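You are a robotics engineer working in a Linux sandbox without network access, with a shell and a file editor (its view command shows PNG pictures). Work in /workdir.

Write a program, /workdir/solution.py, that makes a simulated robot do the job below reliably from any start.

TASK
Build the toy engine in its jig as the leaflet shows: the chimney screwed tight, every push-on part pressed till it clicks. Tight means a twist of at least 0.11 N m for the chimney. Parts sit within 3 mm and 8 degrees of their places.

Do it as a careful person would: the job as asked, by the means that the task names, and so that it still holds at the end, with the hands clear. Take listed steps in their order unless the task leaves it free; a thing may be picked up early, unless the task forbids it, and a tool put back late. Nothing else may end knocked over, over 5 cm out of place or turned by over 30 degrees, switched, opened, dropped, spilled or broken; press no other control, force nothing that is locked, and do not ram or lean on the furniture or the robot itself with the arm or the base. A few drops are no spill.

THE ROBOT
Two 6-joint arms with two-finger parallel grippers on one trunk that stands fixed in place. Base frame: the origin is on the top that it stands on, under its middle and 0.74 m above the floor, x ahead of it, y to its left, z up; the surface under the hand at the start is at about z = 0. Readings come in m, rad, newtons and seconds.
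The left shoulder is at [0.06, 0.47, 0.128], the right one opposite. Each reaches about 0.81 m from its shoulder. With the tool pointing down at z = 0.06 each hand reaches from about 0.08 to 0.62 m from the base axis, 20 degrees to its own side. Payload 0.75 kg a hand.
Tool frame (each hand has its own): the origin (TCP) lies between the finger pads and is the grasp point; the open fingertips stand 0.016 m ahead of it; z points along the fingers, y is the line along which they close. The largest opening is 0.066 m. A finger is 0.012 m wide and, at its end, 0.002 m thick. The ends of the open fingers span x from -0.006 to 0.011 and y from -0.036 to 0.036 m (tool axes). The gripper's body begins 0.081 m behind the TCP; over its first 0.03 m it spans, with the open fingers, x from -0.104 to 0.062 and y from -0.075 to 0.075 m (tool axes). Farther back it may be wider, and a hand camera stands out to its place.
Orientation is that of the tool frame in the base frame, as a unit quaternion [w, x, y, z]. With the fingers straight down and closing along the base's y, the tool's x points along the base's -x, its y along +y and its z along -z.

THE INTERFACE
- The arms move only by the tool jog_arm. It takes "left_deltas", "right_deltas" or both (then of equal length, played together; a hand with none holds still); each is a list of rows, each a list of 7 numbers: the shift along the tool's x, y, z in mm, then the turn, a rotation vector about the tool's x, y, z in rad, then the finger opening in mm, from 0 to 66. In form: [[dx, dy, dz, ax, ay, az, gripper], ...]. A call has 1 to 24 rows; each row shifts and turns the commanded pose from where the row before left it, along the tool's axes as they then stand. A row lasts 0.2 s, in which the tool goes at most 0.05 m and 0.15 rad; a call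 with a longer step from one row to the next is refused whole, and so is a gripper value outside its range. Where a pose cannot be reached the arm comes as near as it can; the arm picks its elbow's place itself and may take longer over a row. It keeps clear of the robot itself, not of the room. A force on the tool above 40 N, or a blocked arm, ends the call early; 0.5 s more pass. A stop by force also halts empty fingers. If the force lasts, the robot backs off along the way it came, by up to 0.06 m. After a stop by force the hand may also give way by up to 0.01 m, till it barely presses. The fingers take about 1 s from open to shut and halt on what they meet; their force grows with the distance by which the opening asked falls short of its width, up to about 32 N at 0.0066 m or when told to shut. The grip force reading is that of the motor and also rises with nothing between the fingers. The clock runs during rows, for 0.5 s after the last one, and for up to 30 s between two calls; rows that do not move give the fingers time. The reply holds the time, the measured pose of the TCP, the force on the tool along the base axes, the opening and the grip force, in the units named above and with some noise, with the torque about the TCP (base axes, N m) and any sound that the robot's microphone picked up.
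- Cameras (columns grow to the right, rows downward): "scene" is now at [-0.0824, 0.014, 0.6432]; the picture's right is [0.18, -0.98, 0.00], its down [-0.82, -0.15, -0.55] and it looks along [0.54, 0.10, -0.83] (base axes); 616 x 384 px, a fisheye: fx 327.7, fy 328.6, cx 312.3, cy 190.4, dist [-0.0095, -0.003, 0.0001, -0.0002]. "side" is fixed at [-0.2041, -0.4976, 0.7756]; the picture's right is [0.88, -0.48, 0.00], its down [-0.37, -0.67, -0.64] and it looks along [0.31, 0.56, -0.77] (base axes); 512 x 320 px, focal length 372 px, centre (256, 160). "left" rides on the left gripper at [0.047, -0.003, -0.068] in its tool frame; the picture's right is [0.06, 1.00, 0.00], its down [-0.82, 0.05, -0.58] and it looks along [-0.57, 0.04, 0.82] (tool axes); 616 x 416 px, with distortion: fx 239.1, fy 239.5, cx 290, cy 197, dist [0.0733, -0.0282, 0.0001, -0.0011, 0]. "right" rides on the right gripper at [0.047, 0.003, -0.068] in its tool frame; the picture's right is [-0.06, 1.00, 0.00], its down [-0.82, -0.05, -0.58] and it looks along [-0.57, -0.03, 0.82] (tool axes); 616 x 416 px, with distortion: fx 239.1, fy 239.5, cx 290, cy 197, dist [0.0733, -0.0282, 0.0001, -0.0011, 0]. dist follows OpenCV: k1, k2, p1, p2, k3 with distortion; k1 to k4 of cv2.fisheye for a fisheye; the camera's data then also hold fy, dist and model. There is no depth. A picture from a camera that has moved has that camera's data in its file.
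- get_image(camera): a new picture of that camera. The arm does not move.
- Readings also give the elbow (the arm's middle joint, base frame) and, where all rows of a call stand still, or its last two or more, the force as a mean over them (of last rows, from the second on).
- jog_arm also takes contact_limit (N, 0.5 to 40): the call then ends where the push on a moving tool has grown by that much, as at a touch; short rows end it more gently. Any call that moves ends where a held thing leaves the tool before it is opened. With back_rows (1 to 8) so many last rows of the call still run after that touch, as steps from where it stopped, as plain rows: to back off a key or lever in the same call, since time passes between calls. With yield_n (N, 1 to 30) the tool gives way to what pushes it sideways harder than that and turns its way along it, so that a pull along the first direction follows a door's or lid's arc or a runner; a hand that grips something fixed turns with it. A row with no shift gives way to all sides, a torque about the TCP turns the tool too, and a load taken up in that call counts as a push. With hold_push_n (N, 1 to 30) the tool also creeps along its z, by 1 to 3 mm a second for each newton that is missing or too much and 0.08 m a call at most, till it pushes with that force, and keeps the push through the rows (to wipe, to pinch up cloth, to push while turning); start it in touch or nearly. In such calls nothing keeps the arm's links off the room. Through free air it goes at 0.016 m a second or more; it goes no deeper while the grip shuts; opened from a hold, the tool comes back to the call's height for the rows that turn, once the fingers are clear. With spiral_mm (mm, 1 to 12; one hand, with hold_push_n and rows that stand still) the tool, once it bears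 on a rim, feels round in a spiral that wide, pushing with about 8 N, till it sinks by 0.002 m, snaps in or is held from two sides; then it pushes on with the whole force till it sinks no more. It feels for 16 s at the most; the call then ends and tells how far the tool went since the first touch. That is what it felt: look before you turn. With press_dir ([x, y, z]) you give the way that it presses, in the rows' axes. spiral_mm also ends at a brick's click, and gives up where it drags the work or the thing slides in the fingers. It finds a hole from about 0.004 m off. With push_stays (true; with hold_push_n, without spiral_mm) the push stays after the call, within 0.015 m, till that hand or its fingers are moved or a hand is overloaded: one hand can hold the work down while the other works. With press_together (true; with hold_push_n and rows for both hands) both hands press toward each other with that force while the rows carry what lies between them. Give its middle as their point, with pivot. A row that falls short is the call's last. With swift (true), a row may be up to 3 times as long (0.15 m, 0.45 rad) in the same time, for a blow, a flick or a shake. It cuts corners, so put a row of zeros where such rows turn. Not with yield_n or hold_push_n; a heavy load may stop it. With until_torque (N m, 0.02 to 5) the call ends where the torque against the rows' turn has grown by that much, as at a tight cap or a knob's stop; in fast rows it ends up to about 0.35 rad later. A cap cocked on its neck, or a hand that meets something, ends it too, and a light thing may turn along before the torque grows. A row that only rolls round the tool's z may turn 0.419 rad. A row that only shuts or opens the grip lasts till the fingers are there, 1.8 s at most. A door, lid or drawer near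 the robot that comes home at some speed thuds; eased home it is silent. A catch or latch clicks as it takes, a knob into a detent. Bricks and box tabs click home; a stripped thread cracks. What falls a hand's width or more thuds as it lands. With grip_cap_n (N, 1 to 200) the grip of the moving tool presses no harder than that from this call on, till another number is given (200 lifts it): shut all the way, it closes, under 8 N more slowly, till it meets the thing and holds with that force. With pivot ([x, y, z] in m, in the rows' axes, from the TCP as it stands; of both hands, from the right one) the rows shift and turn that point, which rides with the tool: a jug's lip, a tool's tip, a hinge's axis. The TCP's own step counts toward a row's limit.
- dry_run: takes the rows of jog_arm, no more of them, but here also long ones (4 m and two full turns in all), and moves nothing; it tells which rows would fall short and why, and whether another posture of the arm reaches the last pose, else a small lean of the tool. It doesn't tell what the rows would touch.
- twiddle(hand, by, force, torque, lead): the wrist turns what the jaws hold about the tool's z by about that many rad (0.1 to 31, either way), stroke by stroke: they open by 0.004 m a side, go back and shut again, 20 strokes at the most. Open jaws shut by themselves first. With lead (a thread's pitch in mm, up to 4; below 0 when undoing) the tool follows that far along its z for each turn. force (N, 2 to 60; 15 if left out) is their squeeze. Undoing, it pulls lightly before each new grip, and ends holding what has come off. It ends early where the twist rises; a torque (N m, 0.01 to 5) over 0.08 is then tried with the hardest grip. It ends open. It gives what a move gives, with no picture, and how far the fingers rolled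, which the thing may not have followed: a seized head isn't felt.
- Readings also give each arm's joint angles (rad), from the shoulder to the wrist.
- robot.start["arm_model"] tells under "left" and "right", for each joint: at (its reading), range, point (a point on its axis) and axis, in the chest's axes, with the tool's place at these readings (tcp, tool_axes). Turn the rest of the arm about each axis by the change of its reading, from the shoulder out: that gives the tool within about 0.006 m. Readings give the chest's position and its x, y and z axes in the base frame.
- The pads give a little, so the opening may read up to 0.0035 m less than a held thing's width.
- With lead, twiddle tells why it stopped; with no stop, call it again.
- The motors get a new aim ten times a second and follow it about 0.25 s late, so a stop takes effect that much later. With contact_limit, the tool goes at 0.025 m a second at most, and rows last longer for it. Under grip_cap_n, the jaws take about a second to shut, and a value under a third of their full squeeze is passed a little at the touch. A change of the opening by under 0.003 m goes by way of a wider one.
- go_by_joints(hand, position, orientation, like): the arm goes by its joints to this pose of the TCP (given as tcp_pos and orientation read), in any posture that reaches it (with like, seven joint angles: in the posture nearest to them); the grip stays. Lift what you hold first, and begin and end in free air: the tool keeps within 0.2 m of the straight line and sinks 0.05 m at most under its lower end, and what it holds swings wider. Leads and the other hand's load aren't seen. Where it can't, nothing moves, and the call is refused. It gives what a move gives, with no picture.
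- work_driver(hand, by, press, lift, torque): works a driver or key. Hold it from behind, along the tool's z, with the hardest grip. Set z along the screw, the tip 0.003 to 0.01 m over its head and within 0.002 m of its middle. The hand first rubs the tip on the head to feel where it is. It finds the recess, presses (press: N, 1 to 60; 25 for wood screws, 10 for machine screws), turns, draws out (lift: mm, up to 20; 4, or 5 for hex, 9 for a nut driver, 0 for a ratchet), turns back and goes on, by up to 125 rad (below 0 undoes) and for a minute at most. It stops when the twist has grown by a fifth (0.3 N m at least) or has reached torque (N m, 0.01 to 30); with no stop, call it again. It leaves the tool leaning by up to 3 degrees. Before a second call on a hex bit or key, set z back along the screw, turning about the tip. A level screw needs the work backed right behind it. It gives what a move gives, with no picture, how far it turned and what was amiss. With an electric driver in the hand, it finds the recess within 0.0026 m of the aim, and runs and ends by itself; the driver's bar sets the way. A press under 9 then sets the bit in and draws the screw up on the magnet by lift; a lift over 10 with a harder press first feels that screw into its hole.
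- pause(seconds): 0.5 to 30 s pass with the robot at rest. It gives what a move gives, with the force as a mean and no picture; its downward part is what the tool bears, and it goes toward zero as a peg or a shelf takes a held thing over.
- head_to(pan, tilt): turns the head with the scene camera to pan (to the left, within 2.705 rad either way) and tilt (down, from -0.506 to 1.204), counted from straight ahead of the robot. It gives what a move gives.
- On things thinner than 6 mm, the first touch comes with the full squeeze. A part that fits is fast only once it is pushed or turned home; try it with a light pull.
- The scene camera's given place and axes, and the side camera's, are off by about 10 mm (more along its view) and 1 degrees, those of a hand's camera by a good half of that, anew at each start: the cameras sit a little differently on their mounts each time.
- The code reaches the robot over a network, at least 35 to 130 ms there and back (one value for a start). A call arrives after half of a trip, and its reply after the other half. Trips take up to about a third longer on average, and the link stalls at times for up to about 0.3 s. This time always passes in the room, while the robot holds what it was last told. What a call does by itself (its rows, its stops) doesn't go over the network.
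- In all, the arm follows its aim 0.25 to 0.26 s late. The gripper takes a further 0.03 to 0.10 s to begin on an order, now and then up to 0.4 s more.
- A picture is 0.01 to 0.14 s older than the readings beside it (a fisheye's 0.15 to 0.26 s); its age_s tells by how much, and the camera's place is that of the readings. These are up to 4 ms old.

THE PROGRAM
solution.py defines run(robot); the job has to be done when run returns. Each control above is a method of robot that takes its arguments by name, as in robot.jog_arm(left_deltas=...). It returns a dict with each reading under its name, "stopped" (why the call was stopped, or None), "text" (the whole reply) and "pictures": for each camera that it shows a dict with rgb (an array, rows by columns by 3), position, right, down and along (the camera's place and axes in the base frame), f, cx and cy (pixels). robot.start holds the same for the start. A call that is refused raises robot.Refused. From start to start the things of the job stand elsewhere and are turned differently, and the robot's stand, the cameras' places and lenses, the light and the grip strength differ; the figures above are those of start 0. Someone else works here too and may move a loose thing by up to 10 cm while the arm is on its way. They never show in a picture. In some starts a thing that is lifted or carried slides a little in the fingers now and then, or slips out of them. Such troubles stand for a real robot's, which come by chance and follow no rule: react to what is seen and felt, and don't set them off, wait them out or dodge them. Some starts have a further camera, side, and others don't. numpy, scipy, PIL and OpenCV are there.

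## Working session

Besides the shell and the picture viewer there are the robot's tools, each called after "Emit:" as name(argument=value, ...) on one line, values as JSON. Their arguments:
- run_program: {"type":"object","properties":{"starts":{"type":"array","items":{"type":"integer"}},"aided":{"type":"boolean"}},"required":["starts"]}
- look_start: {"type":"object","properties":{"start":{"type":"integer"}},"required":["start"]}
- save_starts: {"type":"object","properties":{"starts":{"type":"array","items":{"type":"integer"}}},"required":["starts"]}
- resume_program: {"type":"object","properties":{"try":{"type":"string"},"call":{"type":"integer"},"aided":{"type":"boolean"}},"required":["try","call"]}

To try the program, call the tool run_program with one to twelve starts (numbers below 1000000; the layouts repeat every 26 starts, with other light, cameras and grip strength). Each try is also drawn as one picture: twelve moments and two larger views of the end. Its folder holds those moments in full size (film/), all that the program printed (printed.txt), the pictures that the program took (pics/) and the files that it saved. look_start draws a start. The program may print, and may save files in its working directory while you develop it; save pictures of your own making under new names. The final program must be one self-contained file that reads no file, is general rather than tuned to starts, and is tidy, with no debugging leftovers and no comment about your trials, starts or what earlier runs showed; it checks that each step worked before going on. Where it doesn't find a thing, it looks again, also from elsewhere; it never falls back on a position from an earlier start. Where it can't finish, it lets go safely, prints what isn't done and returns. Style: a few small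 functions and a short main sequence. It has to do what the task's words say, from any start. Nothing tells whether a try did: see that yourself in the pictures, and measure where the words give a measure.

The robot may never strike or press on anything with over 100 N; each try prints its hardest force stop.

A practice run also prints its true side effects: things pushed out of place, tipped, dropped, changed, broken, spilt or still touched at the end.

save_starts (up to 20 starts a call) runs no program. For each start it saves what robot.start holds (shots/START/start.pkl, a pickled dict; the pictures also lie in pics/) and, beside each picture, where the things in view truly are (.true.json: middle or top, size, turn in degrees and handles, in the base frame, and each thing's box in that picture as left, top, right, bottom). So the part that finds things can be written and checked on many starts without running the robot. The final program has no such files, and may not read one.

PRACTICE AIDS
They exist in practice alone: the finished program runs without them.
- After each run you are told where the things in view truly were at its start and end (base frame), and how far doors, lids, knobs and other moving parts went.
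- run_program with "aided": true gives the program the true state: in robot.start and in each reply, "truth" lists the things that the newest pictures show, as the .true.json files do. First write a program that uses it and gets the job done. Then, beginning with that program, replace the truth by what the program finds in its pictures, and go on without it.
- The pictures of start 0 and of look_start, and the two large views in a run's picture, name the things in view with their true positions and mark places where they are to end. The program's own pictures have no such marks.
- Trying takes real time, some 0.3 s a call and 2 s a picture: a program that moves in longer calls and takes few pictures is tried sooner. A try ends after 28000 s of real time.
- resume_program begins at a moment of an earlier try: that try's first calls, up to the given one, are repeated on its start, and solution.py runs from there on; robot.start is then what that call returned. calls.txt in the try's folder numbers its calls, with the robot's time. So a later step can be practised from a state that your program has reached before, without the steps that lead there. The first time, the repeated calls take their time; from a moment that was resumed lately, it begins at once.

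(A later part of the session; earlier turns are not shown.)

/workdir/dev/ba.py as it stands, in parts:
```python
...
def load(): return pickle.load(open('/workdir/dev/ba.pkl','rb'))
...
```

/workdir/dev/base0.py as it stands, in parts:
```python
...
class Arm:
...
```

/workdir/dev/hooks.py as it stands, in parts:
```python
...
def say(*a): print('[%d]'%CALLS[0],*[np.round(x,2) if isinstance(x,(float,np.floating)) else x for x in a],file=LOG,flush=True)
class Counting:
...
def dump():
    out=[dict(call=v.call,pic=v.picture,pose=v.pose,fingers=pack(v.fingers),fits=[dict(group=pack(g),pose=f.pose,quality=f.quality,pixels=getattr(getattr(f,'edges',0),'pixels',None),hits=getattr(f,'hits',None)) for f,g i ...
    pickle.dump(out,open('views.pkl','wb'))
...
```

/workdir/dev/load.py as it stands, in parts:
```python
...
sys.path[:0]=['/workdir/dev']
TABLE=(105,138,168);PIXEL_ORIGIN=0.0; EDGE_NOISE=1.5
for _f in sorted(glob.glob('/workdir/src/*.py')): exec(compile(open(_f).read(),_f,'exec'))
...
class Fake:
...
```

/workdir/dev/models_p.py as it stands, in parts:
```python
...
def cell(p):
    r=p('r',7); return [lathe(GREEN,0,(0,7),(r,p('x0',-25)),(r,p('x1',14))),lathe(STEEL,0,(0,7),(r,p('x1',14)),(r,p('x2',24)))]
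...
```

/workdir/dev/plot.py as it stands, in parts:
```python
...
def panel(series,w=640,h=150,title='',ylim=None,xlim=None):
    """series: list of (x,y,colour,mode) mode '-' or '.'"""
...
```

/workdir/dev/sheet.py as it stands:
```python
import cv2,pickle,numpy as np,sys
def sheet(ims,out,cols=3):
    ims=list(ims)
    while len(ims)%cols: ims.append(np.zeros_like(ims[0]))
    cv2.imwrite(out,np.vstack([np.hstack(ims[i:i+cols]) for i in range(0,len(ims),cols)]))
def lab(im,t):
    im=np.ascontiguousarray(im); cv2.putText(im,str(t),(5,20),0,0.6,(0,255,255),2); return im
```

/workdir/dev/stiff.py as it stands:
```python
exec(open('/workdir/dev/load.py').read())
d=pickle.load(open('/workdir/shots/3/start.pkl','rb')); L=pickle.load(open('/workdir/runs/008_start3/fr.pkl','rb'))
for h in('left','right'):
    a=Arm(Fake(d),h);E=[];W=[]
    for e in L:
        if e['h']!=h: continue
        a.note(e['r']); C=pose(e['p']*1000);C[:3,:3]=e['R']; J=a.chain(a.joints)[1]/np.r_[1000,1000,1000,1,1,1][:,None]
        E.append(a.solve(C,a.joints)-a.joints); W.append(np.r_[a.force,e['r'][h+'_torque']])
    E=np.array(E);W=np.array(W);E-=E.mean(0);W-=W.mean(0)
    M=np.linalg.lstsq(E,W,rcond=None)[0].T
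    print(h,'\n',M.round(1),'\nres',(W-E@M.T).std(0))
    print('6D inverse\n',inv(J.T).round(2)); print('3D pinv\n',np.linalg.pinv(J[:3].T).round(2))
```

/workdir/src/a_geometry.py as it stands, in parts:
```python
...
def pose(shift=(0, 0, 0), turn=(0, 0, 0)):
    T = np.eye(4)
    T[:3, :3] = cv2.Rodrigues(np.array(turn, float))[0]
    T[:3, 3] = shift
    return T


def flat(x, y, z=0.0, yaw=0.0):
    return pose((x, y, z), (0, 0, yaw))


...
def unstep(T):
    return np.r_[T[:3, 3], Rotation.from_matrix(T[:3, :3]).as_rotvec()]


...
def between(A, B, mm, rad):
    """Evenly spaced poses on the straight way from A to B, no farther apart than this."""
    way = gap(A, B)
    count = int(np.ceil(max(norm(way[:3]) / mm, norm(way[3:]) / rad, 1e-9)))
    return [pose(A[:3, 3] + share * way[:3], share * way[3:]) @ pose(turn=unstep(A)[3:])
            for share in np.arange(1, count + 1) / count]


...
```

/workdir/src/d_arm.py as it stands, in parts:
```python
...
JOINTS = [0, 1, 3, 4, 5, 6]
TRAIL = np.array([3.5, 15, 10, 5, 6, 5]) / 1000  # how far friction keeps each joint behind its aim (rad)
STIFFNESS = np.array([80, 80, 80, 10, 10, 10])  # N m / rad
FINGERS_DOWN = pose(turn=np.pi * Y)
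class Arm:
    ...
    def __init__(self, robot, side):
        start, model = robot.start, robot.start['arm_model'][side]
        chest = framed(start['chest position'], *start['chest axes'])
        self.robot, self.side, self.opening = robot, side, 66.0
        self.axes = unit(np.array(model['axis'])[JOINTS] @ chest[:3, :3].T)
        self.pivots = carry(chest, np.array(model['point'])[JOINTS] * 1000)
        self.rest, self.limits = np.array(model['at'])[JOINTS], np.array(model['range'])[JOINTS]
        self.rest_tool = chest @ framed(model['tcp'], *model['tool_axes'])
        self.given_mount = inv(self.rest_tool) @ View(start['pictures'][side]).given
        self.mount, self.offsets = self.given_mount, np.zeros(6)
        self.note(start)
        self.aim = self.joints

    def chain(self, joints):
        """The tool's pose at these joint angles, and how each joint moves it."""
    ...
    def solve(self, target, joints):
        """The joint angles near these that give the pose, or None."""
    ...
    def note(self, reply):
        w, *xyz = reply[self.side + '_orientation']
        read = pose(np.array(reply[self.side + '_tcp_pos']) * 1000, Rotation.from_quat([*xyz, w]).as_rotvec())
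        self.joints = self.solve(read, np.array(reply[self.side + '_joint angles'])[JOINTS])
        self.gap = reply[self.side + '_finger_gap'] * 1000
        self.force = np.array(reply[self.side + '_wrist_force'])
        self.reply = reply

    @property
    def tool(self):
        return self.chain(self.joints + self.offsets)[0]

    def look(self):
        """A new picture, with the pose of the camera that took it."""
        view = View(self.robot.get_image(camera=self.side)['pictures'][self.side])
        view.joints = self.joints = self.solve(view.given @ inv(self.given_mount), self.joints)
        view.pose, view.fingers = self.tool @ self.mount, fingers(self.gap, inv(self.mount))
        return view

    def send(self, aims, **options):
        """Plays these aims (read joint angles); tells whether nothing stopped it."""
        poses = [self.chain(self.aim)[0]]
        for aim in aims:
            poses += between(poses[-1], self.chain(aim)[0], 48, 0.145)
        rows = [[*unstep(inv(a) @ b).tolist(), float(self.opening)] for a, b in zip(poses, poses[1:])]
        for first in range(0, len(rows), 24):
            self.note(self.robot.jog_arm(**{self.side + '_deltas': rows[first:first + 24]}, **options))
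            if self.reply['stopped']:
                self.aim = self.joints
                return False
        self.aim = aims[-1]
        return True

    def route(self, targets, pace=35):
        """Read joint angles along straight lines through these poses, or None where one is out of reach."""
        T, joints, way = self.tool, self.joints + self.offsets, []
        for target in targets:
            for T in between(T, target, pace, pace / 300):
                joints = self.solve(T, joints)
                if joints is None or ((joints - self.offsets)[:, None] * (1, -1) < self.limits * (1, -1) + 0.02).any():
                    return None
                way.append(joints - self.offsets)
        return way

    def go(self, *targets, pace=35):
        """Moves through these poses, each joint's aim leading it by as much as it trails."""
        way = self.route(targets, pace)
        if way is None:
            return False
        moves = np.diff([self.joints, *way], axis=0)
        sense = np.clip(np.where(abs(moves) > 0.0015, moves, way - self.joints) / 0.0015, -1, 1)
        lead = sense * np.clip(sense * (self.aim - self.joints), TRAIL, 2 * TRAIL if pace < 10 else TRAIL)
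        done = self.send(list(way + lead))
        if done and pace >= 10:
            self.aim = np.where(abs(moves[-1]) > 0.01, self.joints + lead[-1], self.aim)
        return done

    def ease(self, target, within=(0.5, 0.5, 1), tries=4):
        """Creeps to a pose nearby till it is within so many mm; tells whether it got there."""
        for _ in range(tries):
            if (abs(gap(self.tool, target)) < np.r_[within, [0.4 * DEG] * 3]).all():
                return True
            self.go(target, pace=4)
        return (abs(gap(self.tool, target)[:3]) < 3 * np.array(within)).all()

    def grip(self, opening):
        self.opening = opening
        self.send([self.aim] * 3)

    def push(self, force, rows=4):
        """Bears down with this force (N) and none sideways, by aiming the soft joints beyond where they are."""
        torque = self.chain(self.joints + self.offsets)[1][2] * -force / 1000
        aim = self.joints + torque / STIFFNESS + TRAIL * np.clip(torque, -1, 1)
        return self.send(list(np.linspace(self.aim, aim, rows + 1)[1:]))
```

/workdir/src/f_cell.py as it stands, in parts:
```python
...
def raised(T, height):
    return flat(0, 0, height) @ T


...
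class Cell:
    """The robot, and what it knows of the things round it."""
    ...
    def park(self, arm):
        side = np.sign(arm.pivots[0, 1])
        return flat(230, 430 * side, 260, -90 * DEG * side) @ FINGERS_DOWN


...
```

```bash
cd /workdir; cat > dev/id3.py <<'E'
exec(open('/workdir/dev/load.py').read())
from plot import panel
L=pickle.load(open('/workdir/runs/008_start3/fr.pkl','rb')); d=pickle.load(open('/workdir/shots/3/start.pkl','rb'))
print(len(L),L[0].keys(),[ (e['h'][0],e['tag']) for e in L[::6]])
ims=[]
for h in('left','right'):
    a=Arm(Fake(d),h);Q=[];A=[];t=[]
    for e in L:
        if e['h']!=h: continue
        a.note(e['r']); C=pose(e['p']*1000);C[:3,:3]=e['R']; Q.append(a.joints); A.append(a.solve(C,a.joints)); t.append(e['r']['clock'])
    Q=np.array(Q);A=np.array(A);m=Q.mean(0)
    ims.append([panel([(t,(A-m)[:,j]*1e3,(0,0,255),'-'),(t,(Q-m)[:,j]*1e3,(255,0,0),'-'),(t,(Q-m)[:,j]*1e3,(255,0,0),'.')],700,170,h+' j%d aim red, q blue'%(j+1)) for j in range(6)])
sheet([x for p in zip(*ims) for x in p],'pics/t.png',2)
E
python dev/id3.py; sed -n 1,60p runs/008_start3/solution.py
```

```text
194 dict_keys(['h', 'tag', 'd', 'p', 'R', 'r']) [('l', 'in'), ('l', 'stair0'), ('l', 'stair0'), ('l', 'stair1'), ('l', 'stair1'), ('l', 'stair1'), ('l', 'stair2'), ('l', 'stair2'), ('l', 'stair2'), ('l', 'stair5'), ('l', 'stair5'), ('l', 'dither0'), ('l', 'dither0'), ('l', 'dither1'), ('l', 'dither2'), ('l', 'dither3'), ('l', 'dither3'), ('r', 'stair0'), ('r', 'stair0'), ('r', 'stair1'), ('r', 'stair1'), ('r', 'stair1'), ('r', 'stair2'), ('r', 'stair2'), ('r', 'stair2'), ('r', 'stair5'), ('r', 'stair5'), ('r', 'away'), ('r', 'away'), ('r', 'away'), ('r', 'away'), ('r', 'away'), ('r', 'away')]
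import sys; sys.path.insert(0,'/workdir/dev')
from base0 import *
def run(robot):
    import builtins,io,contextlib
    out=[]
    with contextlib.redirect_stdout(io.StringIO()):
      for h,yaw in (('left',-1.57),('right',1.57)):
        A=Arm(robot,h); sg=1 if h=='left' else -1
        A.move([0.2,0.25*sg,0.2],down(yaw))
        P0=np.array([0.165,0.02,0.08]); R0=down(yaw)
        A.move(P0+[0,0,.03],R0)
        def rows(seq,tag):
            rr=[];p,R=A.p,A.R
            for d in seq:
                p2=P0+np.array(d[:3])/1000;R2=Rot.from_rotvec(np.radians(d[3:])).as_matrix()@R0
                rr.append([*(R.T@(p2-p)*1000),*Rot.from_matrix(R.T@R2).as_rotvec(),66]);p,R=p2,R2
            r=robot.jog_arm(**{h+'_deltas':rr});A.p,A.R=p,R
            out.append(dict(h=h,tag=tag,d=np.array(seq[-1]),p=p,R=R,r={k:v for k,v in r.items() if k not in('pictures','truth')}))
        rows([np.zeros(6)],'in')
        for ax,st in ((0,1),(1,1),(2,1),(5,.3)):
            for k in (1,2,3,4,5,4,3,2,1,0,-1,-2,-3,-2,-1,0):
                rows([np.eye(6)[ax]*k*st],'stair%d'%ax)
        rng=np.random.default_rng(0)
        for mode in range(4):
            for t in range(4):
                d=rng.standard_normal(6)*[8,8,6,1.5,1.5,1.5]*(1 if t%2==0 else 0)+(-d if t%2 else 0)
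                rows([d],'away')
                z=np.zeros(6); a=np.array([3,3,3*0,.8*sg,.8,.8])
                if mode==0: seq=[z]*10
                if mode==1: seq=[z]+[a*(-.75)**k for k in range(8)]+[z]
                if mode==2: seq=[z]+[a*1.5*(-1)**k*(1-k/12) for k in range(12)]+[z]
                if mode==3: seq=[z]+[a*1.2*(-.75)**(k//2) for k in range(14)]+[z]
                rows(seq,'dither%d'%mode)
        A.move([0.2,0.3*sg,0.2],down(yaw))
    pickle.dump(out,open('fr.pkl','wb'))
```

View /workdir/pics/t.png

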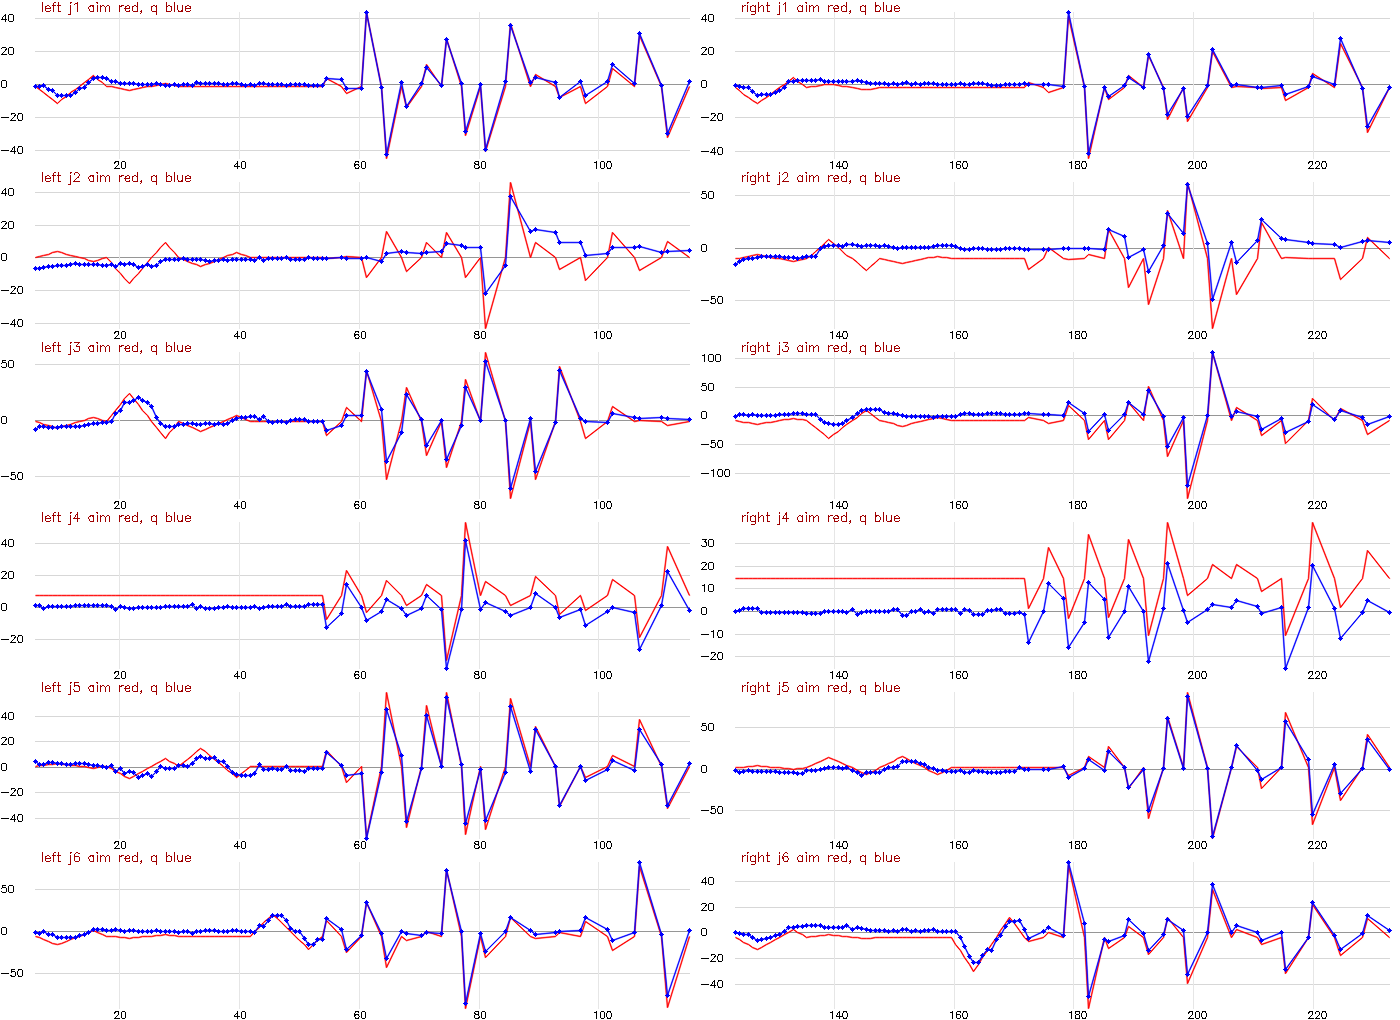

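```bash
cd /workdir; python dev/stiff.py; python - <<'E'
exec(open('/workdir/dev/load.py').read())
for s in (0,1,2,3,5,12,16,24):
    d=pickle.load(open('/workdir/shots/%d/start.pkl'%s,'rb')); print(s,d['left_tcp_pos'],d['left_orientation'],d['left_wrist_force'],d['right_tcp_pos'],d['right_orientation'],d['right_wrist_force'])
E
```

```text
left 
 [[  19.2  -60.8   81.     6.7    0.9  -32.4]
 [ 141.4  331.9 -426.5  158.9 -113.6  197.3]
 [-133.   119.3  180.5   42.   -16.5   20.6]
 [ -10.2   -0.9    1.8   -6.9  -28.1   -6.8]
 [  -5.     1.1    0.   -14.1   -8.2   -3.6]
 [  -0.5    0.5    0.8   -2.7   -0.4   -2.9]] 
res [0.68 1.7  0.66 0.11 0.05 0.02]
6D inverse
 [[-2.11  0.72 -1.18 -0.02  0.44 -2.1 ]
 [-0.49 -3.14  5.13 -0.01 -1.99 -0.46]
 [-0.   -1.12 -1.7   0.01  2.82 -0.03]
 [ 0.1   0.63 -1.02 -0.23  1.37  0.16]
 [-0.42  0.14 -0.24  1.03  0.31 -0.76]
 [-0.    0.01 -0.01  0.01  0.01  0.99]]
3D pinv
 [[-1.81  0.3  -0.48 -0.74 -0.49  0.  ]
 [-0.42 -1.25  2.06 -0.16  2.12 -0.  ]
 [ 0.   -2.05 -0.19 -0.    0.8  -0.  ]]
right 
 [[ -64.4  -38.1  197.9   12.8  146.9   25.8]
 [-409.3 -188.4  925.8   63.5  658.7   70.3]
 [-142.9  145.6  280.6   36.4  129.2   27.5]
 [  19.9   -5.1  -16.8   -6.8    1.4  -10.5]
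 [  -3.6    2.9    6.    -7.4    2.6   -0.8]
 [   0.7   -1.2   -1.1    3.5   -0.     2. ]] 
res [0.75 2.52 0.85 0.12 0.04 0.02]
6D inverse
 [[-1.94  0.76 -1.32 -0.04  0.53 -1.94]
 [ 0.42  3.54 -6.14  0.02  2.61  0.37]
 [ 0.   -0.97 -1.77  0.01  2.74 -0.04]
 [-0.08 -0.71  1.22  0.21 -1.49 -0.12]
 [-0.39  0.15 -0.27  1.    0.32 -0.65]
 [ 0.01 -0.01  0.02 -0.02 -0.02 -0.99]]
3D pinv
 [[-1.7   0.27 -0.46 -0.66 -0.5   0.  ]
 [ 0.37  1.19 -2.11  0.13 -2.3   0.  ]
 [ 0.   -1.91 -0.16 -0.    0.78 -0.  ]]
0 [0.3484, 0.0554, 0.2387] [-0.005, 0.003, 1.0, 0.007] [0.1, 0.9, 0.0] [0.2812, -0.2147, 0.3061] [-0.004, -0.002, 1.0, -0.006] [0.2, -0.8, -0.2]
1 [0.3272, 0.1296, 0.2195] [-0.005, 0.004, 1.0, 0.005] [-1.0, -1.5, 0.7] [0.3653, -0.2008, 0.2197] [-0.005, -0.002, 1.0, -0.005] [-0.2, -0.2, 0.3]
2 [0.4303, 0.313, 0.2195] [-0.007, 0.002, 1.0, 0.004] [-0.9, 0.0, -0.4] [0.347, -0.0621, 0.218] [-0.005, -0.002, 1.0, -0.007] [0.6, -0.5, 0.0]
3 [0.3515, 0.0339, 0.2182] [-0.004, 0.003, 1.0, 0.006] [0.2, -0.9, 1.0] [0.422, -0.3637, 0.2412] [-0.007, 0.0, 1.0, -0.002] [-0.1, 0.4, 0.2]
5 [0.325, 0.1363, 0.2189] [-0.005, 0.003, 1.0, 0.006] [-0.5, 0.0, 0.4] [0.3253, -0.1366, 0.2454] [-0.003, -0.002, 1.0, -0.006] [-0.2, -0.2, -0.4]
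12 [0.2822, 0.0586, 0.2708] [-0.004, 0.004, 1.0, 0.007] [0.3, -0.7, -0.1] [0.3323, -0.2535, 0.2793] [-0.006, -0.001, 1.0, -0.004] [0.1, -0.3, -0.8]
16 [0.324, 0.4808, 0.3396] [-0.006, -0.001, 1.0, 0.0] [-0.5, 0.6, 0.5] [0.3952, -0.4692, 0.2031] [-0.007, -0.001, 1.0, 0.0] [0.5, 0.7, 0.1]
24 [0.3956, 0.4695, 0.2032] [-0.007, 0.0, 1.0, 0.001] [0.3, 0.0, 0.0] [0.2668, -0.3813, 0.3468] [-0.004, 0.0, 1.0, -0.003] [1.2, 0.1, -0.2]
```

```bash
cd /workdir; sed -n 1,20p dev/base0.py; cat > dev/id4.py <<'E'
exec(open('/workdir/dev/load.py').read())
L=pickle.load(open('/workdir/runs/008_start3/fr.pkl','rb')); d=pickle.load(open('/workdir/shots/3/start.pkl','rb'))
for h in('left','right'):
    a=Arm(Fake(d),h);T0=a.tool; q0=a.joints
    for name,C0 in(('measured',T0),('snapped',pose(T0[:3,3]+[0,0,0])@FINGERS_DOWN)):
        E=C0@inv(T0); Q=[];A=[];RD=[]
        for e in L:
            if e['h']!=h: continue
            a.note(e['r']); C=pose(e['p']*1000);C[:3,:3]=e['R']; Q.append(a.joints); A.append(a.solve(E@C,a.joints)); RD.append(np.array(e['r'][h+'_joint angles'])[JOINTS]-a.joints)
        print(h,name,'q-aim',(np.array(Q)-A).mean(0)*1e3,'tool-cmd',gap(a.chain(np.mean(A,0))[0],a.chain(np.mean(Q,0))[0])*[1,1,1,1e3,1e3,1e3])
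    print('read-solved mean',np.mean(RD,0)*1e3,'sd',np.std(RD,0)*1e3)
E
python dev/id4.py
```

```text
import numpy as np, cv2, time, pickle, os
from scipy.spatial.transform import Rotation as Rot
np.set_printoptions(precision=4, suppress=True, linewidth=200)
def pose(r,h):
    q=r[h+'_orientation']; return np.array(r[h+'_tcp_pos']), Rot.from_quat([q[1],q[2],q[3],q[0]]).as_matrix()
def down(yaw=0,pitch=0,roll=0):
    return Rot.from_euler('z',yaw).as_matrix()@Rot.from_euler('y',pitch).as_matrix()@Rot.from_euler('x',roll).as_matrix()@np.diag([-1.,1,-1])
LOG=[]
class Arm:
    def __init__(s,robot,h):
        s.robot=robot;s.h=h;s.p,s.R=pose(robot.start,h);s.g=66;s.last=robot.start
    def move(s,p,R,g=None,**kw):
        if g is not None:s.g=g
        p=np.array(p,float)
        rv=Rot.from_matrix(s.R.T@R).as_rotvec()
        n=int(max(1,np.ceil(np.linalg.norm(p-s.p)/.04),np.ceil(np.linalg.norm(rv)/.13)))
        rows=[];Rc=s.R
        for i in range(n):
            rows.append([*(Rc.T@(p-s.p)/n*1000),*(rv/n),s.g]);Rc=Rc@Rot.from_rotvec(rv/n).as_matrix()
        t=time.time()
left measured q-aim [ 1.23  0.29  0.84 -7.83 -1.13  4.79] tool-cmd [ 0.88  0.24 -0.37  1.66 -7.22  1.03]
left snapped q-aim [ 0.19 -2.1   0.06 -2.4  15.51 -4.05] tool-cmd [-0.32  3.02  0.94 13.67  0.79 -4.92]
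read-solved mean [-0.5   0.17 -0.45 -0.19  0.5  -0.29] sd [0.7  0.79 1.15 1.02 1.27 1.36]
right measured q-aim [  1.92   9.44  10.32 -14.69  -2.6    4.52] tool-cmd [  1.27  -3.11  -7.69 -19.73 -10.39   1.02]
right snapped q-aim [ 0.96  8.53  4.8  -1.42 10.64  0.3 ] tool-cmd [ -1.    -3.76  -5.64 -23.73   3.61   0.86]
read-solved mean [-0.61  0.09 -0.17 -0.48  0.05  0.16] sd [0.69 0.91 1.4  0.99 1.5  0.89]
```

```bash
cd /workdir; python - <<'E'
s=open('src/d_arm.py').read()
s=s.replace("STIFFNESS = np.array([80, 80, 80, 10, 10, 10])","STIFFNESS = np.array([43, 265, 227, 10, 37, 10])")
s=s.replace("""        self.note(start)
        self.aim = self.joints
""","""        self.note(start)
        self.command = pose(self.tool[:3, 3] + 6 * Z) @ FINGERS_DOWN
        self.sag, self.trail = self.joints - self.solve(self.command, self.joints), TRAIL
""")
a=s.index("    def send(");b=s.index("    def route(")
s=s[:a]+'''    @property
    def aim(self):
        """The read joint angles at which the arm would come to rest but for friction."""
        return self.solve(self.command, self.joints) + self.sag

    def send(self, aims, **options):
        """Plays these aims; tells whether nothing stopped it."""
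        poses = [self.command]
        for aim in aims:
            poses += between(poses[-1], self.chain(aim - self.sag)[0], 48, 0.145)
        rows = [[*unstep(inv(a) @ b).tolist(), float(self.opening)] for a, b in zip(poses, poses[1:])]
        for first in range(0, len(rows), 24):
            self.note(self.robot.jog_arm(**{self.side + '_deltas': rows[first:first + 24]}, **options))
            if self.reply['stopped']:
                self.command = self.chain(self.joints)[0]
                return False
        self.command = poses[-1]
        return True

'''+s[b:]
a=s.index("    def go(");b=s.index("    def grip(")
s=s[:a]+'''    def go(self, *targets, pace=35):
        """Moves through these poses, each joint's aim leading it by as much as it trails."""
        way = self.route(targets, pace)
        if way is None:
            return False
        moves = np.diff([self.joints, *way], axis=0)
        sense = np.clip(np.where(abs(moves) > 0.0015, moves, way - self.joints) / 0.0015, -1, 1)
        aims = list(way + sense * self.trail)
        if pace < 10:
            return self.send(aims + aims[-1:] * HOLD + way[-1:] * NEUTRAL)
        done = self.send(aims + aims[-1:])
        self.sag = self.sag + done * (abs(moves[-1]) > 0.01) * (self.joints - way[-1])
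        return done

    def feel(self):
        """Rocks each joint a little, up and down again, to measure its sag and its friction here."""
        home, lags = self.joints, []
        down = np.where(np.linalg.solve(self.chain(home)[1], np.r_[-Z, 0, 0, 0]) > 0, 1, -1)
        for aim in (home - down * (2 * TRAIL + 0.008), home + down * (TRAIL + 0.002)):
            self.send([aim] * (1 + HOLD))
            lags.append(aim - self.joints)
        self.sag, self.trail = self.sag - (lags[0] + lags[1]) / 2, np.clip(down * (lags[1] - lags[0]) / 2, 0.3 * TRAIL, 2 * TRAIL)

    def ease(self, target, within=(0.5, 0.5, 1), tries=4):
        """Creeps to a pose nearby till it is within so many mm; tells whether it got there."""
        for _ in range(tries):
            if (abs(gap(self.tool, target)) < np.r_[within, [0.4 * DEG] * 3]).all():
                return True
            self.go(target, pace=4)
        return (abs(gap(self.tool, target)[:3]) < 3 * np.array(within)).all()

'''+s[b:]
open('src/d_arm.py','w').write(s)
E
sed -i 's/EDGE_NOISE=1.5/EDGE_NOISE=1.5; HOLD=2; NEUTRAL=1/' dev/load.py
cat > solution.py <<'E'
exec(open('/workdir/dev/load.py').read()); exec(open('/workdir/dev/hooks.py').read())
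def run(robot):
    global NEUTRAL
    robot=Counting(robot); cell=Cell(robot); L=[]; rng=np.random.default_rng(0)
    for a in cell.arms: a.go(flat(230,a.tool[1,3],290)@FINGERS_DOWN,cell.park(a))
    for a in cell.arms:
        s=np.sign(a.pivots[0,1])
        for k in range(6):
            NEUTRAL=k%2
            T=flat(165,20+(k//2-1)*50,80+k*8,-90*DEG*s)@FINGERS_DOWN
            a.go(raised(T,70),T); e0=gap(T,a.tool)[:3]; s0=a.sag; a.feel(); say(a.side,'N',NEUTRAL,'coarse',e0,'sag',a.sag*1e3,'change',(a.sag-s0)*1e3,'trail',a.trail*1e3); E=[]
            for n in range(5):
                if n==2: T=flat(*rng.normal(0,1.2,2))@T
                if n==4: T=raised(T,-12)
                a.go(T,pace=4); E.append(gap(T,a.tool)[:3])
                if n in(1,3): time.sleep(1.5); a.note(robot.pause(seconds=.5)); E.append(gap(T,a.tool)[:3])
            say('   ',*[e.round(1) for e in E]); L.append((NEUTRAL,E))
        a.go(raised(a.tool,120),cell.park(a))
    pickle.dump(L,open('log.pkl','wb'))
E
```

```text
(no output)
```

Emit:
run_program(starts=[0,5], aided=true)

```text
start 0: the program ran to its end; ended at 216 s after 122 calls; force stops 0; side effects: none; picture: runs/015_start0/film.png
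truly, at the start (base frame, m): engine chassis middle [0.041, 0.218, 0.012], turned -92.0 degrees; geared wheelset middle [0.14, 0.26, 0.026], turned -90.0 degrees; plain wheelset middle [0.14, 0.312, 0.026], turned -90.0 degrees; plain wheelset middle [0.14, 0.208, 0.026], turned -90.0 degrees; engine motor middle [0.243, 0.106, 0.008], turned -106.0 degrees; ballast weight middle [0.251, 0.272, 0.011], turned -56.0 degrees; green boiler middle [0.116, -0.173, 0.025], turned -94.0 degrees; green cell middle [0.153, 0.377, 0.007], turned -119.0 degrees; red footplate middle [0.033, -0.177, 0.035], turned -93.0 degrees; chimney middle [0.247, -0.082, 0.015], turned -101.0 degrees; yellow dome middle [0.275, -0.217, 0.009], turned -60.0 degrees; headlamp middle [0.171, -0.298, 0.009], turned -109.0 degrees; blue cab middle [0.084, -0.314, 0.022], turned -106.0 degrees; cab roof middle [0.297, -0.164, 0.007], turned -91.0 degrees; coal bunker middle [0.376, -0.173, 0.012], turned -68.0 degrees; engine leaflet middle [0.413, 0.096, 0.133], turned -89.0 degrees
truly, at the end (base frame, m): engine chassis middle [0.041, 0.218, 0.012], turned -92.0 degrees; geared wheelset middle [0.14, 0.26, 0.026], turned -90.0 degrees; plain wheelset middle [0.14, 0.312, 0.026], turned -90.0 degrees; plain wheelset middle [0.14, 0.208, 0.026], turned -90.0 degrees; engine motor middle [0.243, 0.106, 0.008], turned -106.0 degrees; ballast weight middle [0.251, 0.272, 0.011], turned -56.0 degrees; green boiler middle [0.116, -0.173, 0.025], turned -94.0 degrees; green cell middle [0.153, 0.377, 0.007], turned -119.0 degrees; red footplate middle [0.033, -0.177, 0.035], turned -93.0 degrees; chimney middle [0.247, -0.082, 0.015], turned -101.0 degrees; yellow dome middle [0.275, -0.217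, 0.009], turned -60.0 degrees; headlamp middle [0.171, -0.298, 0.009], turned -109.0 degrees; blue cab middle [0.084, -0.314, 0.022], turned -106.0 degrees; cab roof middle [0.297, -0.164, 0.007], turned -91.0 degrees; coal bunker middle [0.376, -0.173, 0.012], turned -68.0 degrees; engine leaflet middle [0.413, 0.096, 0.133], turned -89.0 degrees

start 5: the program ran to its end; ended at 218 s after 121 calls; force stops 0; side effects: none; picture: runs/015_start5/film.png
truly, at the start (base frame, m): engine chassis middle [-0.003, 0.283, 0.012], turned -92.0 degrees; geared wheelset middle [0.14, 0.26, 0.026], turned -90.0 degrees; plain wheelset middle [0.14, 0.312, 0.026], turned -90.0 degrees; plain wheelset middle [0.14, 0.208, 0.026], turned -90.0 degrees; engine motor middle [0.292, 0.061, 0.008], turned -56.0 degrees; ballast weight middle [0.195, 0.203, 0.011], turned -89.0 degrees; green boiler middle [0.169, -0.166, 0.025], turned -87.0 degrees; green cell middle [0.274, 0.255, 0.007], turned -100.0 degrees; red footplate middle [-0.001, -0.239, 0.035], turned -95.0 degrees; chimney middle [0.323, -0.055, 0.015], turned -75.0 degrees; yellow dome middle [0.249, -0.199, 0.009], turned -52.0 degrees; headlamp middle [0.267, -0.143, 0.009], turned -83.0 degrees; blue cab middle [0.116, -0.259, 0.022], turned -102.0 degrees; cab roof middle [0.329, -0.128, 0.007], turned -107.0 degrees; coal bunker middle [0.304, -0.23, 0.012], turned -92.0 degrees; engine leaflet middle [0.497, 0.085, 0.133], turned -89.0 degrees
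truly, at the end (base frame, m): engine chassis middle [-0.003, 0.283, 0.012], turned -92.0 degrees; geared wheelset middle [0.14, 0.26, 0.026], turned -90.0 degrees; plain wheelset middle [0.14, 0.312, 0.026], turned -90.0 degrees; plain wheelset middle [0.14, 0.208, 0.026], turned -90.0 degrees; engine motor middle [0.292, 0.061, 0.008], turned -56.0 degrees; ballast weight middle [0.195, 0.203, 0.011], turned -89.0 degrees; green boiler middle [0.169, -0.166, 0.025], turned -87.0 degrees; green cell middle [0.274, 0.255, 0.007], turned -100.0 degrees; red footplate middle [-0.001, -0.239, 0.035], turned -95.0 degrees; chimney middle [0.323, -0.055, 0.015], turned -75.0 degrees; yellow dome middle [0.249, -0.199, 0.009], turned -52.0 degrees; headlamp middle [0.267, -0.143, 0.009], turned -83.0 degrees; blue cab middle [0.116, -0.259, 0.022], turned -102.0 degrees; cab roof middle [0.329, -0.128, 0.007], turned -107.0 degrees; coal bunker middle [0.304, -0.23, 0.012], turned -92.0 degrees; engine leaflet middle [0.497, 0.085, 0.133], turned -89.0 degrees
```

```bash
cd /workdir; cat runs/015_start0/log.txt | sed 's/  */ /g' | cut -c1-230; python - <<'E'
import pickle,numpy as np
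np.set_printoptions(precision=2,suppress=True,linewidth=200)
L=sum([pickle.load(open('/workdir/runs/015_start%d/log.pkl'%s,'rb')) for s in(0,5)],[])
for n in(0,1):
    E=np.array([e for k,e in L if k==n]); print(n,'rms\n',np.sqrt((E**2).mean(0)).T,'\nmean z',E[:,:,2].mean(0))
E
```

```text
[5] left N 0 coarse [-12.9 0.1 -11.1] sag [-0.58 6.16 17.19 -2.31 -0.11 -6.81] change [21.83 -7.79 8.39 -2.49 -3.44 18.94] trail [ 1.05 14.64 4.25 1.5 2.19 1.5 ]
[12] [-1.4 -0.6 -0.8] [-1.2 -1.7 0. ] [-1.2 -1.6 0.4] [-2.3 0.2 0.2] [-1.7 -0.7 -1. ] [-1.6 -0.8 -1. ] [-1.3 -1.5 0.7]
[15] left N 1 coarse [ 0.7 -0.1 0. ] sag [-1.04 3.38 20.69 -2.61 -1.68 -2.57] change [-0.46 -1.57 1.4 -0.3 2.09 4.24] trail [ 1.05 13.46 5.25 1.64 1.8 3. ]
[22] [-1. -0.9 0.6] [-1.5 0. 0.7] [-1.5 -0.3 1.1] [-2.3 0.3 -2.1] [-1.9 -1.6 1.2] [-1.8 -1.9 1.5] [-1.6 -1.6 -0. ]
[25] left N 0 coarse [-0.9 -2.5 0.7] sag [-0.31 9.94 10.33 -3.57 0.31 -3.85] change [ 0.73 2.77 -1.86 -0.96 1.73 -1.28] trail [ 1.05 12.36 4.69 1.5 1.8 1.5 ]
[32] [ 1. 0.7 -0.1] [0.5 0.8 0. ] [0.5 0.4 0.1] [0.6 0.5 0.2] [0.6 0.5 0.3] [0.2 0.4 0.6] [-0.1 0.4 0.4]
[35] left N 1 coarse [-0.8 1.2 3. ] sag [-0.11 7.03 14.33 -2.89 -0.05 -5.33] change [ 0.2 7.23 -1.77 0.68 -0.28 -1.48] trail [ 1.05 12.61 5.23 2.58 1.8 3.88]
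[42] [-0.3 -0.8 0. ] [-0.9 -0.1 -0.3] [-0.9 -0.1 -0. ] [-1.3 -0.4 -0.4] [-1.8 -1.2 1.5] [-1.8 -1. 1.4] [0.2 0.3 0.1]
[45] left N 0 coarse [-0.5 -0.6 0.7] sag [-0. 6.15 12.45 -5.5 0.4 -1.23] change [ 0.11 1.83 -3.38 -2.61 4.7 4.1 ] trail [ 1.05 10.39 6.83 1.5 2.69 3.07]
[52] [-2. -0.8 0.7] [-1.1 -0.3 0.3] [-1.1 -0.3 0.2] [0.2 0.1 0.9] [ 0.3 -0.4 0.6] [ 0.2 -0.4 0.5] [ 0.4 -0.4 0.9]
[55] left N 1 coarse [-0.7 -0.4 3. ] sag [ 0.7 3.09 9.82 -2.49 5.71 -3.21] change [ 0.7 0.82 2.22 3. -0.69 -1.98] trail [1.09 8.79 9.8 2.93 2.86 3.53]
[62] [ 0.6 -0.1 -1.6] [ 0.6 -0.3 -1.3] [ 0.7 -0.3 -1.2] [ 1. 0.7 -2.2] [ 1.2 -0.9 -1.5] [ 1.1 -0.6 -1.7] [ 0.5 1.4 -0.8]
[66] right N 0 coarse [-2.1 -2.7 -9.5] sag [ 3.47 8.75 20.3 -4.36 -5.1 0.54] change [ 7.32 -1.94 -2. -2.46 4.07 11. ] trail [1.05 8.34 8.57 1.5 1.8 2.89]
[73] [-0.4 2.1 -3.4] [-0.3 1.5 -3.9] [-0.2 1.3 -3.6] [ 0.6 -0.5 -3.7] [ 0.4 -0.1 -3.3] [ 0.7 0.5 -2.3] [ 0.2 1. -0.2]
[76] right N 1 coarse [0.7 0. 1. ] sag [ 0.35 3.43 32.35 -1.72 -14.41 -2.93] change [-3.13 -3.01 11.89 2.64 -8.71 -3.47] trail [ 1.05 13.91 4.95 2.71 1.8 2.81]
[83] [ 0.4 1.2 -1.4] [-0.2 1.6 -1.1] [-0.1 1.9 -0.7] [ 0.8 3.3 -0.5] [ 0.2 2.9 -0.1] [0.2 2.7 0.1] [0.9 3.6 1.4]
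[86] right N 0 coarse [-0. 0.1 0.1] sag [ 1.09 12.14 21.8 -2.33 -6.39 -3.95] change [ 0.75 6.33 -6.17 -0.61 3.25 -1.02] trail [ 1.05 14.3 7.3 3.6 2.14 1.5 ]
[93] [-0.4 -0.3 -0.8] [0.6 0.2 0.5] [0.6 0.6 1. ] [0.6 0.8 0.2] [ 0.2 -0.5 -0.9] [ 0.1 -0.8 -0.7] [ 0.4 -0.3 -0.7]
[96] right N 1 coarse [-0.4 -0.3 0.7] sag [ 3.41 12.78 25.53 -1.48 -9.95 -2.23] change [ 2.32 4.65 -0.68 0.85 -0.38 1.72] trail [ 1.05 10.68 4.82 1.5 1.8 1.68]
[103] [-0. 0.6 -2.1] [-0. 0.6 -1.9] [ 0.3 0.7 -1.5] [0. 0.7 3. ] [0.4 1.8 3. ] [0.5 1.6 3. ] [0.5 1.8 3.8]
[106] right N 0 coarse [ 0.9 0.4 -2.3] sag [ 2.61 14.77 22.95 -0.58 -7.33 -0.94] change [-0.8 -4.3 1.3 0.9 2.25 1.29] trail [1.53 9.22 3. 1.5 1.8 1.83]
[113] [ 0.6 -0.7 -2. ] [ 0.5 -0.6 -2. ] [ 0.4 -0.6 -2. ] [-0. -0.9 1.8] [-0. -0.7 1.8] [-0. -0.5 1.9] [ 0.2 -0. 2. ]
[115] right N 1 coarse [ -0. 1.6 -18. ] sag [ 3.58 10.38 24.7 -3.94 -6.89 -0.23] change [ 0.98 -4.39 1.75 -3.36 0.44 0.71] trail [ 1.05 10.19 18.17 4.27 11.27 2. ]
[122] [ 1.1 0.3 -0.5] [ 1.1 0.2 -0.7] [ 1. -0. -0.8] [ 1.8 -0.3 -0.7] [ 0.7 0.1 -0.5] [ 0.7 0.1 -0.5] [-0. -1. -4.8]
0 rms
 [[1.05 0.81 0.8  1.05 0.71 0.69 0.7 ]
 [0.93 0.85 0.88 0.91 0.65 0.64 1.05]
 [1.39 1.7  1.62 1.99 1.95 1.73 2.21]] 
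mean z [-0.56 -0.74 -0.55  0.76 -0.86 -0.71 -0.05]
1 rms
 [[0.63 0.68 0.68 1.23 1.06 1.05 0.76]
 [0.77 0.71 0.75 1.16 1.32 1.27 1.54]
 [1.22 0.92 1.11 1.66 1.59 1.88 2.06]] 
mean z [-0.13 -0.25  0.09  0.25  0.87  1.04  0.37]
```

```bash
cd /workdir; python - <<'E'
s=open('src/d_arm.py').read()
s=s.replace("TRAIL = np.array([3.5, 15, 10, 5, 6, 5]) / 1000","TRAIL = np.array([1.5, 11, 6, 2, 2.5, 2.5]) / 1000")
a=s.index("    def go(");b=s.index("    def ease(")
s=s[:a]+'''    def go(self, *targets, pace=35):
        """Moves through these poses, each joint's aim leading it by as much as it trails, and learns how much that is."""
        way = self.route(targets, pace)
        if way is None:
            return False
        before = [self.joints, *way][-min(len(way) + 1, 3)]
        moves = np.diff([self.joints, *way], axis=0)
        sense = np.clip(np.where(abs(moves) > 0.001, moves, way - self.joints) / 0.001, -1, 1)
        aims = list(way + sense * self.trail)
        if not self.send(aims + aims[-1:] * 2):
            return False
        lag, moved = aims[-1] - self.joints, self.joints - before
        sense = np.sign(np.where(abs(moved) > 0.002, moved, lag))
        excess = lag - np.where(abs(moved) > 0.002, sense * self.trail, lag.clip(-self.trail, self.trail))
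        self.sag = self.sag - 0.75 * excess
        self.trail = (self.trail + 0.2 * sense * excess * (pace < 10)).clip(0.5 * TRAIL, 2 * TRAIL)
        return True

'''+s[b:]
open('src/d_arm.py','w').write(s)
E
cat > solution.py <<'E'
exec(open('/workdir/dev/load.py').read()); exec(open('/workdir/dev/hooks.py').read())
def run(robot):
    robot=Counting(robot); cell=Cell(robot); L=[]; rng=np.random.default_rng(0)
    for a in cell.arms: a.go(flat(230,a.tool[1,3],290)@FINGERS_DOWN,cell.park(a))
    for a in cell.arms:
        s=np.sign(a.pivots[0,1])
        for k in range(5):
            T=flat(165,20+s*(k-2)*20,60+k*8,-90*DEG*s)@FINGERS_DOWN
            a.go(raised(T,50),T); E=[gap(T,a.tool)[:3]]
            for n in range(11):
                if n==4: T=flat(*rng.normal(0,1.2,2))@T
                if n>=8: T=raised(T,-5)
                q=a.joints; g=a.route([T],4)[-1]; sag,tr=a.sag,a.trail; a.go(T,pace=4); E.append(gap(T,a.tool)[:3]); L.append(dict(side=a.side,k=k,n=n,q=q,goal=g,q1=a.joints,cmd=a.solve(a.command,a.joints),sag=sag,trail=tr,e=E[-1],rd=np.array(a.reply[a.side+'_joint angles'])[JOINTS],f=a.force))
            say(a.side,*[e.round(1) for e in E]); say('    sag',a.sag*1e3,'trail',a.trail*1e3)
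        a.go(raised(a.tool,60),cell.park(a))
    pickle.dump(L,open('log.pkl','wb'))
E
```

```text
(no output)
```

Emit:
run_program(starts=[0,5], aided=true)

```text
start 0: the program ran to its end; ended at 179 s after 124 calls; force stops 0; side effects: none; picture: runs/016_start0/film.png
truly, at the start (base frame, m): engine chassis middle [0.041, 0.218, 0.012], turned -92.0 degrees; geared wheelset middle [0.14, 0.26, 0.026], turned -90.0 degrees; plain wheelset middle [0.14, 0.312, 0.026], turned -90.0 degrees; plain wheelset middle [0.14, 0.208, 0.026], turned -90.0 degrees; engine motor middle [0.243, 0.106, 0.008], turned -106.0 degrees; ballast weight middle [0.251, 0.272, 0.011], turned -56.0 degrees; green boiler middle [0.116, -0.173, 0.025], turned -94.0 degrees; green cell middle [0.153, 0.377, 0.007], turned -119.0 degrees; red footplate middle [0.033, -0.177, 0.035], turned -93.0 degrees; chimney middle [0.247, -0.082, 0.015], turned -101.0 degrees; yellow dome middle [0.275, -0.217, 0.009], turned -60.0 degrees; headlamp middle [0.171, -0.298, 0.009], turned -109.0 degrees; blue cab middle [0.084, -0.314, 0.022], turned -106.0 degrees; cab roof middle [0.297, -0.164, 0.007], turned -91.0 degrees; coal bunker middle [0.376, -0.173, 0.012], turned -68.0 degrees; engine leaflet middle [0.413, 0.096, 0.133], turned -89.0 degrees
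truly, at the end (base frame, m): engine chassis middle [0.041, 0.218, 0.012], turned -92.0 degrees; geared wheelset middle [0.14, 0.26, 0.026], turned -90.0 degrees; plain wheelset middle [0.14, 0.312, 0.026], turned -90.0 degrees; plain wheelset middle [0.14, 0.208, 0.026], turned -90.0 degrees; engine motor middle [0.243, 0.106, 0.008], turned -106.0 degrees; ballast weight middle [0.251, 0.272, 0.011], turned -56.0 degrees; green boiler middle [0.116, -0.173, 0.025], turned -94.0 degrees; green cell middle [0.153, 0.377, 0.007], turned -119.0 degrees; red footplate middle [0.033, -0.177, 0.035], turned -93.0 degrees; chimney middle [0.247, -0.082, 0.015], turned -101.0 degrees; yellow dome middle [0.275, -0.217, 0.009], turned -60.0 degrees; headlamp middle [0.171, -0.298, 0.009], turned -109.0 degrees; blue cab middle [0.084, -0.314, 0.022], turned -106.0 degrees; cab roof middle [0.297, -0.164, 0.007], turned -91.0 degrees; coal bunker middle [0.376, -0.173, 0.012], turned -68.0 degrees; label feeder middle [0.196, -0.72, 0.038], turned -90.0 degrees

start 5: the program ran to its end; ended at 179 s after 124 calls; force stops 0; side effects: none; picture: runs/016_start5/film.png
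truly, at the start (base frame, m): engine chassis middle [-0.003, 0.283, 0.012], turned -92.0 degrees; geared wheelset middle [0.14, 0.26, 0.026], turned -90.0 degrees; plain wheelset middle [0.14, 0.312, 0.026], turned -90.0 degrees; plain wheelset middle [0.14, 0.208, 0.026], turned -90.0 degrees; engine motor middle [0.292, 0.061, 0.008], turned -56.0 degrees; ballast weight middle [0.195, 0.203, 0.011], turned -89.0 degrees; green boiler middle [0.169, -0.166, 0.025], turned -87.0 degrees; green cell middle [0.274, 0.255, 0.007], turned -100.0 degrees; red footplate middle [-0.001, -0.239, 0.035], turned -95.0 degrees; chimney middle [0.323, -0.055, 0.015], turned -75.0 degrees; yellow dome middle [0.249, -0.199, 0.009], turned -52.0 degrees; headlamp middle [0.267, -0.143, 0.009], turned -83.0 degrees; blue cab middle [0.116, -0.259, 0.022], turned -102.0 degrees; cab roof middle [0.329, -0.128, 0.007], turned -107.0 degrees; coal bunker middle [0.304, -0.23, 0.012], turned -92.0 degrees; engine leaflet middle [0.497, 0.085, 0.133], turned -89.0 degrees
truly, at the end (base frame, m): engine chassis middle [-0.003, 0.283, 0.012], turned -92.0 degrees; geared wheelset middle [0.14, 0.26, 0.026], turned -90.0 degrees; plain wheelset middle [0.14, 0.312, 0.026], turned -90.0 degrees; plain wheelset middle [0.14, 0.208, 0.026], turned -90.0 degrees; engine motor middle [0.292, 0.061, 0.008], turned -56.0 degrees; ballast weight middle [0.195, 0.203, 0.011], turned -89.0 degrees; green boiler middle [0.169, -0.166, 0.025], turned -87.0 degrees; green cell middle [0.274, 0.255, 0.007], turned -100.0 degrees; red footplate middle [-0.001, -0.239, 0.035], turned -95.0 degrees; chimney middle [0.323, -0.055, 0.015], turned -75.0 degrees; yellow dome middle [0.249, -0.199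, 0.009], turned -52.0 degrees; headlamp middle [0.267, -0.143, 0.009], turned -83.0 degrees; blue cab middle [0.116, -0.259, 0.022], turned -102.0 degrees; cab roof middle [0.329, -0.128, 0.007], turned -107.0 degrees; coal bunker middle [0.304, -0.23, 0.012], turned -92.0 degrees; label feeder middle [0.196, -0.72, 0.038], turned -90.0 degrees
```

```bash
cd /workdir; cat > dev/id5.py <<'E'
exec(open('/workdir/dev/load.py').read())
from plot import panel
R=sys.argv[1]
LL=[pickle.load(open(f,'rb')) for f in sorted(glob.glob('runs/%s_*/log.pkl'%R))]
E=np.array([e['e'] for L in LL for e in L]).reshape(-1,11,3); print('rms\n',np.sqrt((E**2).mean(0)).T,'\nmax\n',abs(E).max(0).T)
ims=[]
for side in('left','right'):
    M=[e for e in LL[0] if e['side']==side][:33]; t=np.arange(len(M)); G=np.array([e['goal'] for e in M]); base=G[(t//11)*11]
    f=lambda k:(np.array([e[k] for e in M])-G)*1e3
    ims.append([panel([(t,f('cmd')[:,j]-f('cmd')[:,j].mean(),(0,0,255),'-'),(t,f('q1')[:,j],(255,0,0),'-'),(t,f('rd')[:,j],(255,150,0),'.'),(t,f('q')[:,j],(0,160,0),'.')],700,200,side+' j%d rel. goal: cmd red, q blue, q before green'%(j+1),ylim=(-18,18) if j in(1,2) else (-9,9)) for j in (0,1,2,4)])
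sheet([x for p in zip(*ims) for x in p],'pics/t.png',2)
E
python dev/id5.py 016
```

```text
rms
 [[1.13 0.53 0.65 0.42 0.85 0.58 0.51 0.39 0.51 0.39 0.54]
 [0.74 0.59 0.51 0.44 0.71 0.61 0.71 0.6  0.73 0.76 0.67]
 [2.18 1.4  1.45 1.11 1.53 1.23 1.48 0.87 1.65 1.15 0.99]] 
max
 [[3.7  1.   1.8  0.8  1.66 1.53 1.1  0.9  0.94 0.85 1.25]
 [1.8  1.6  1.1  0.8  1.94 1.06 1.62 1.64 1.58 1.98 1.44]
 [7.5  3.2  5.5  4.1  4.8  3.2  2.4  2.4  3.1  2.8  2.1 ]]
```

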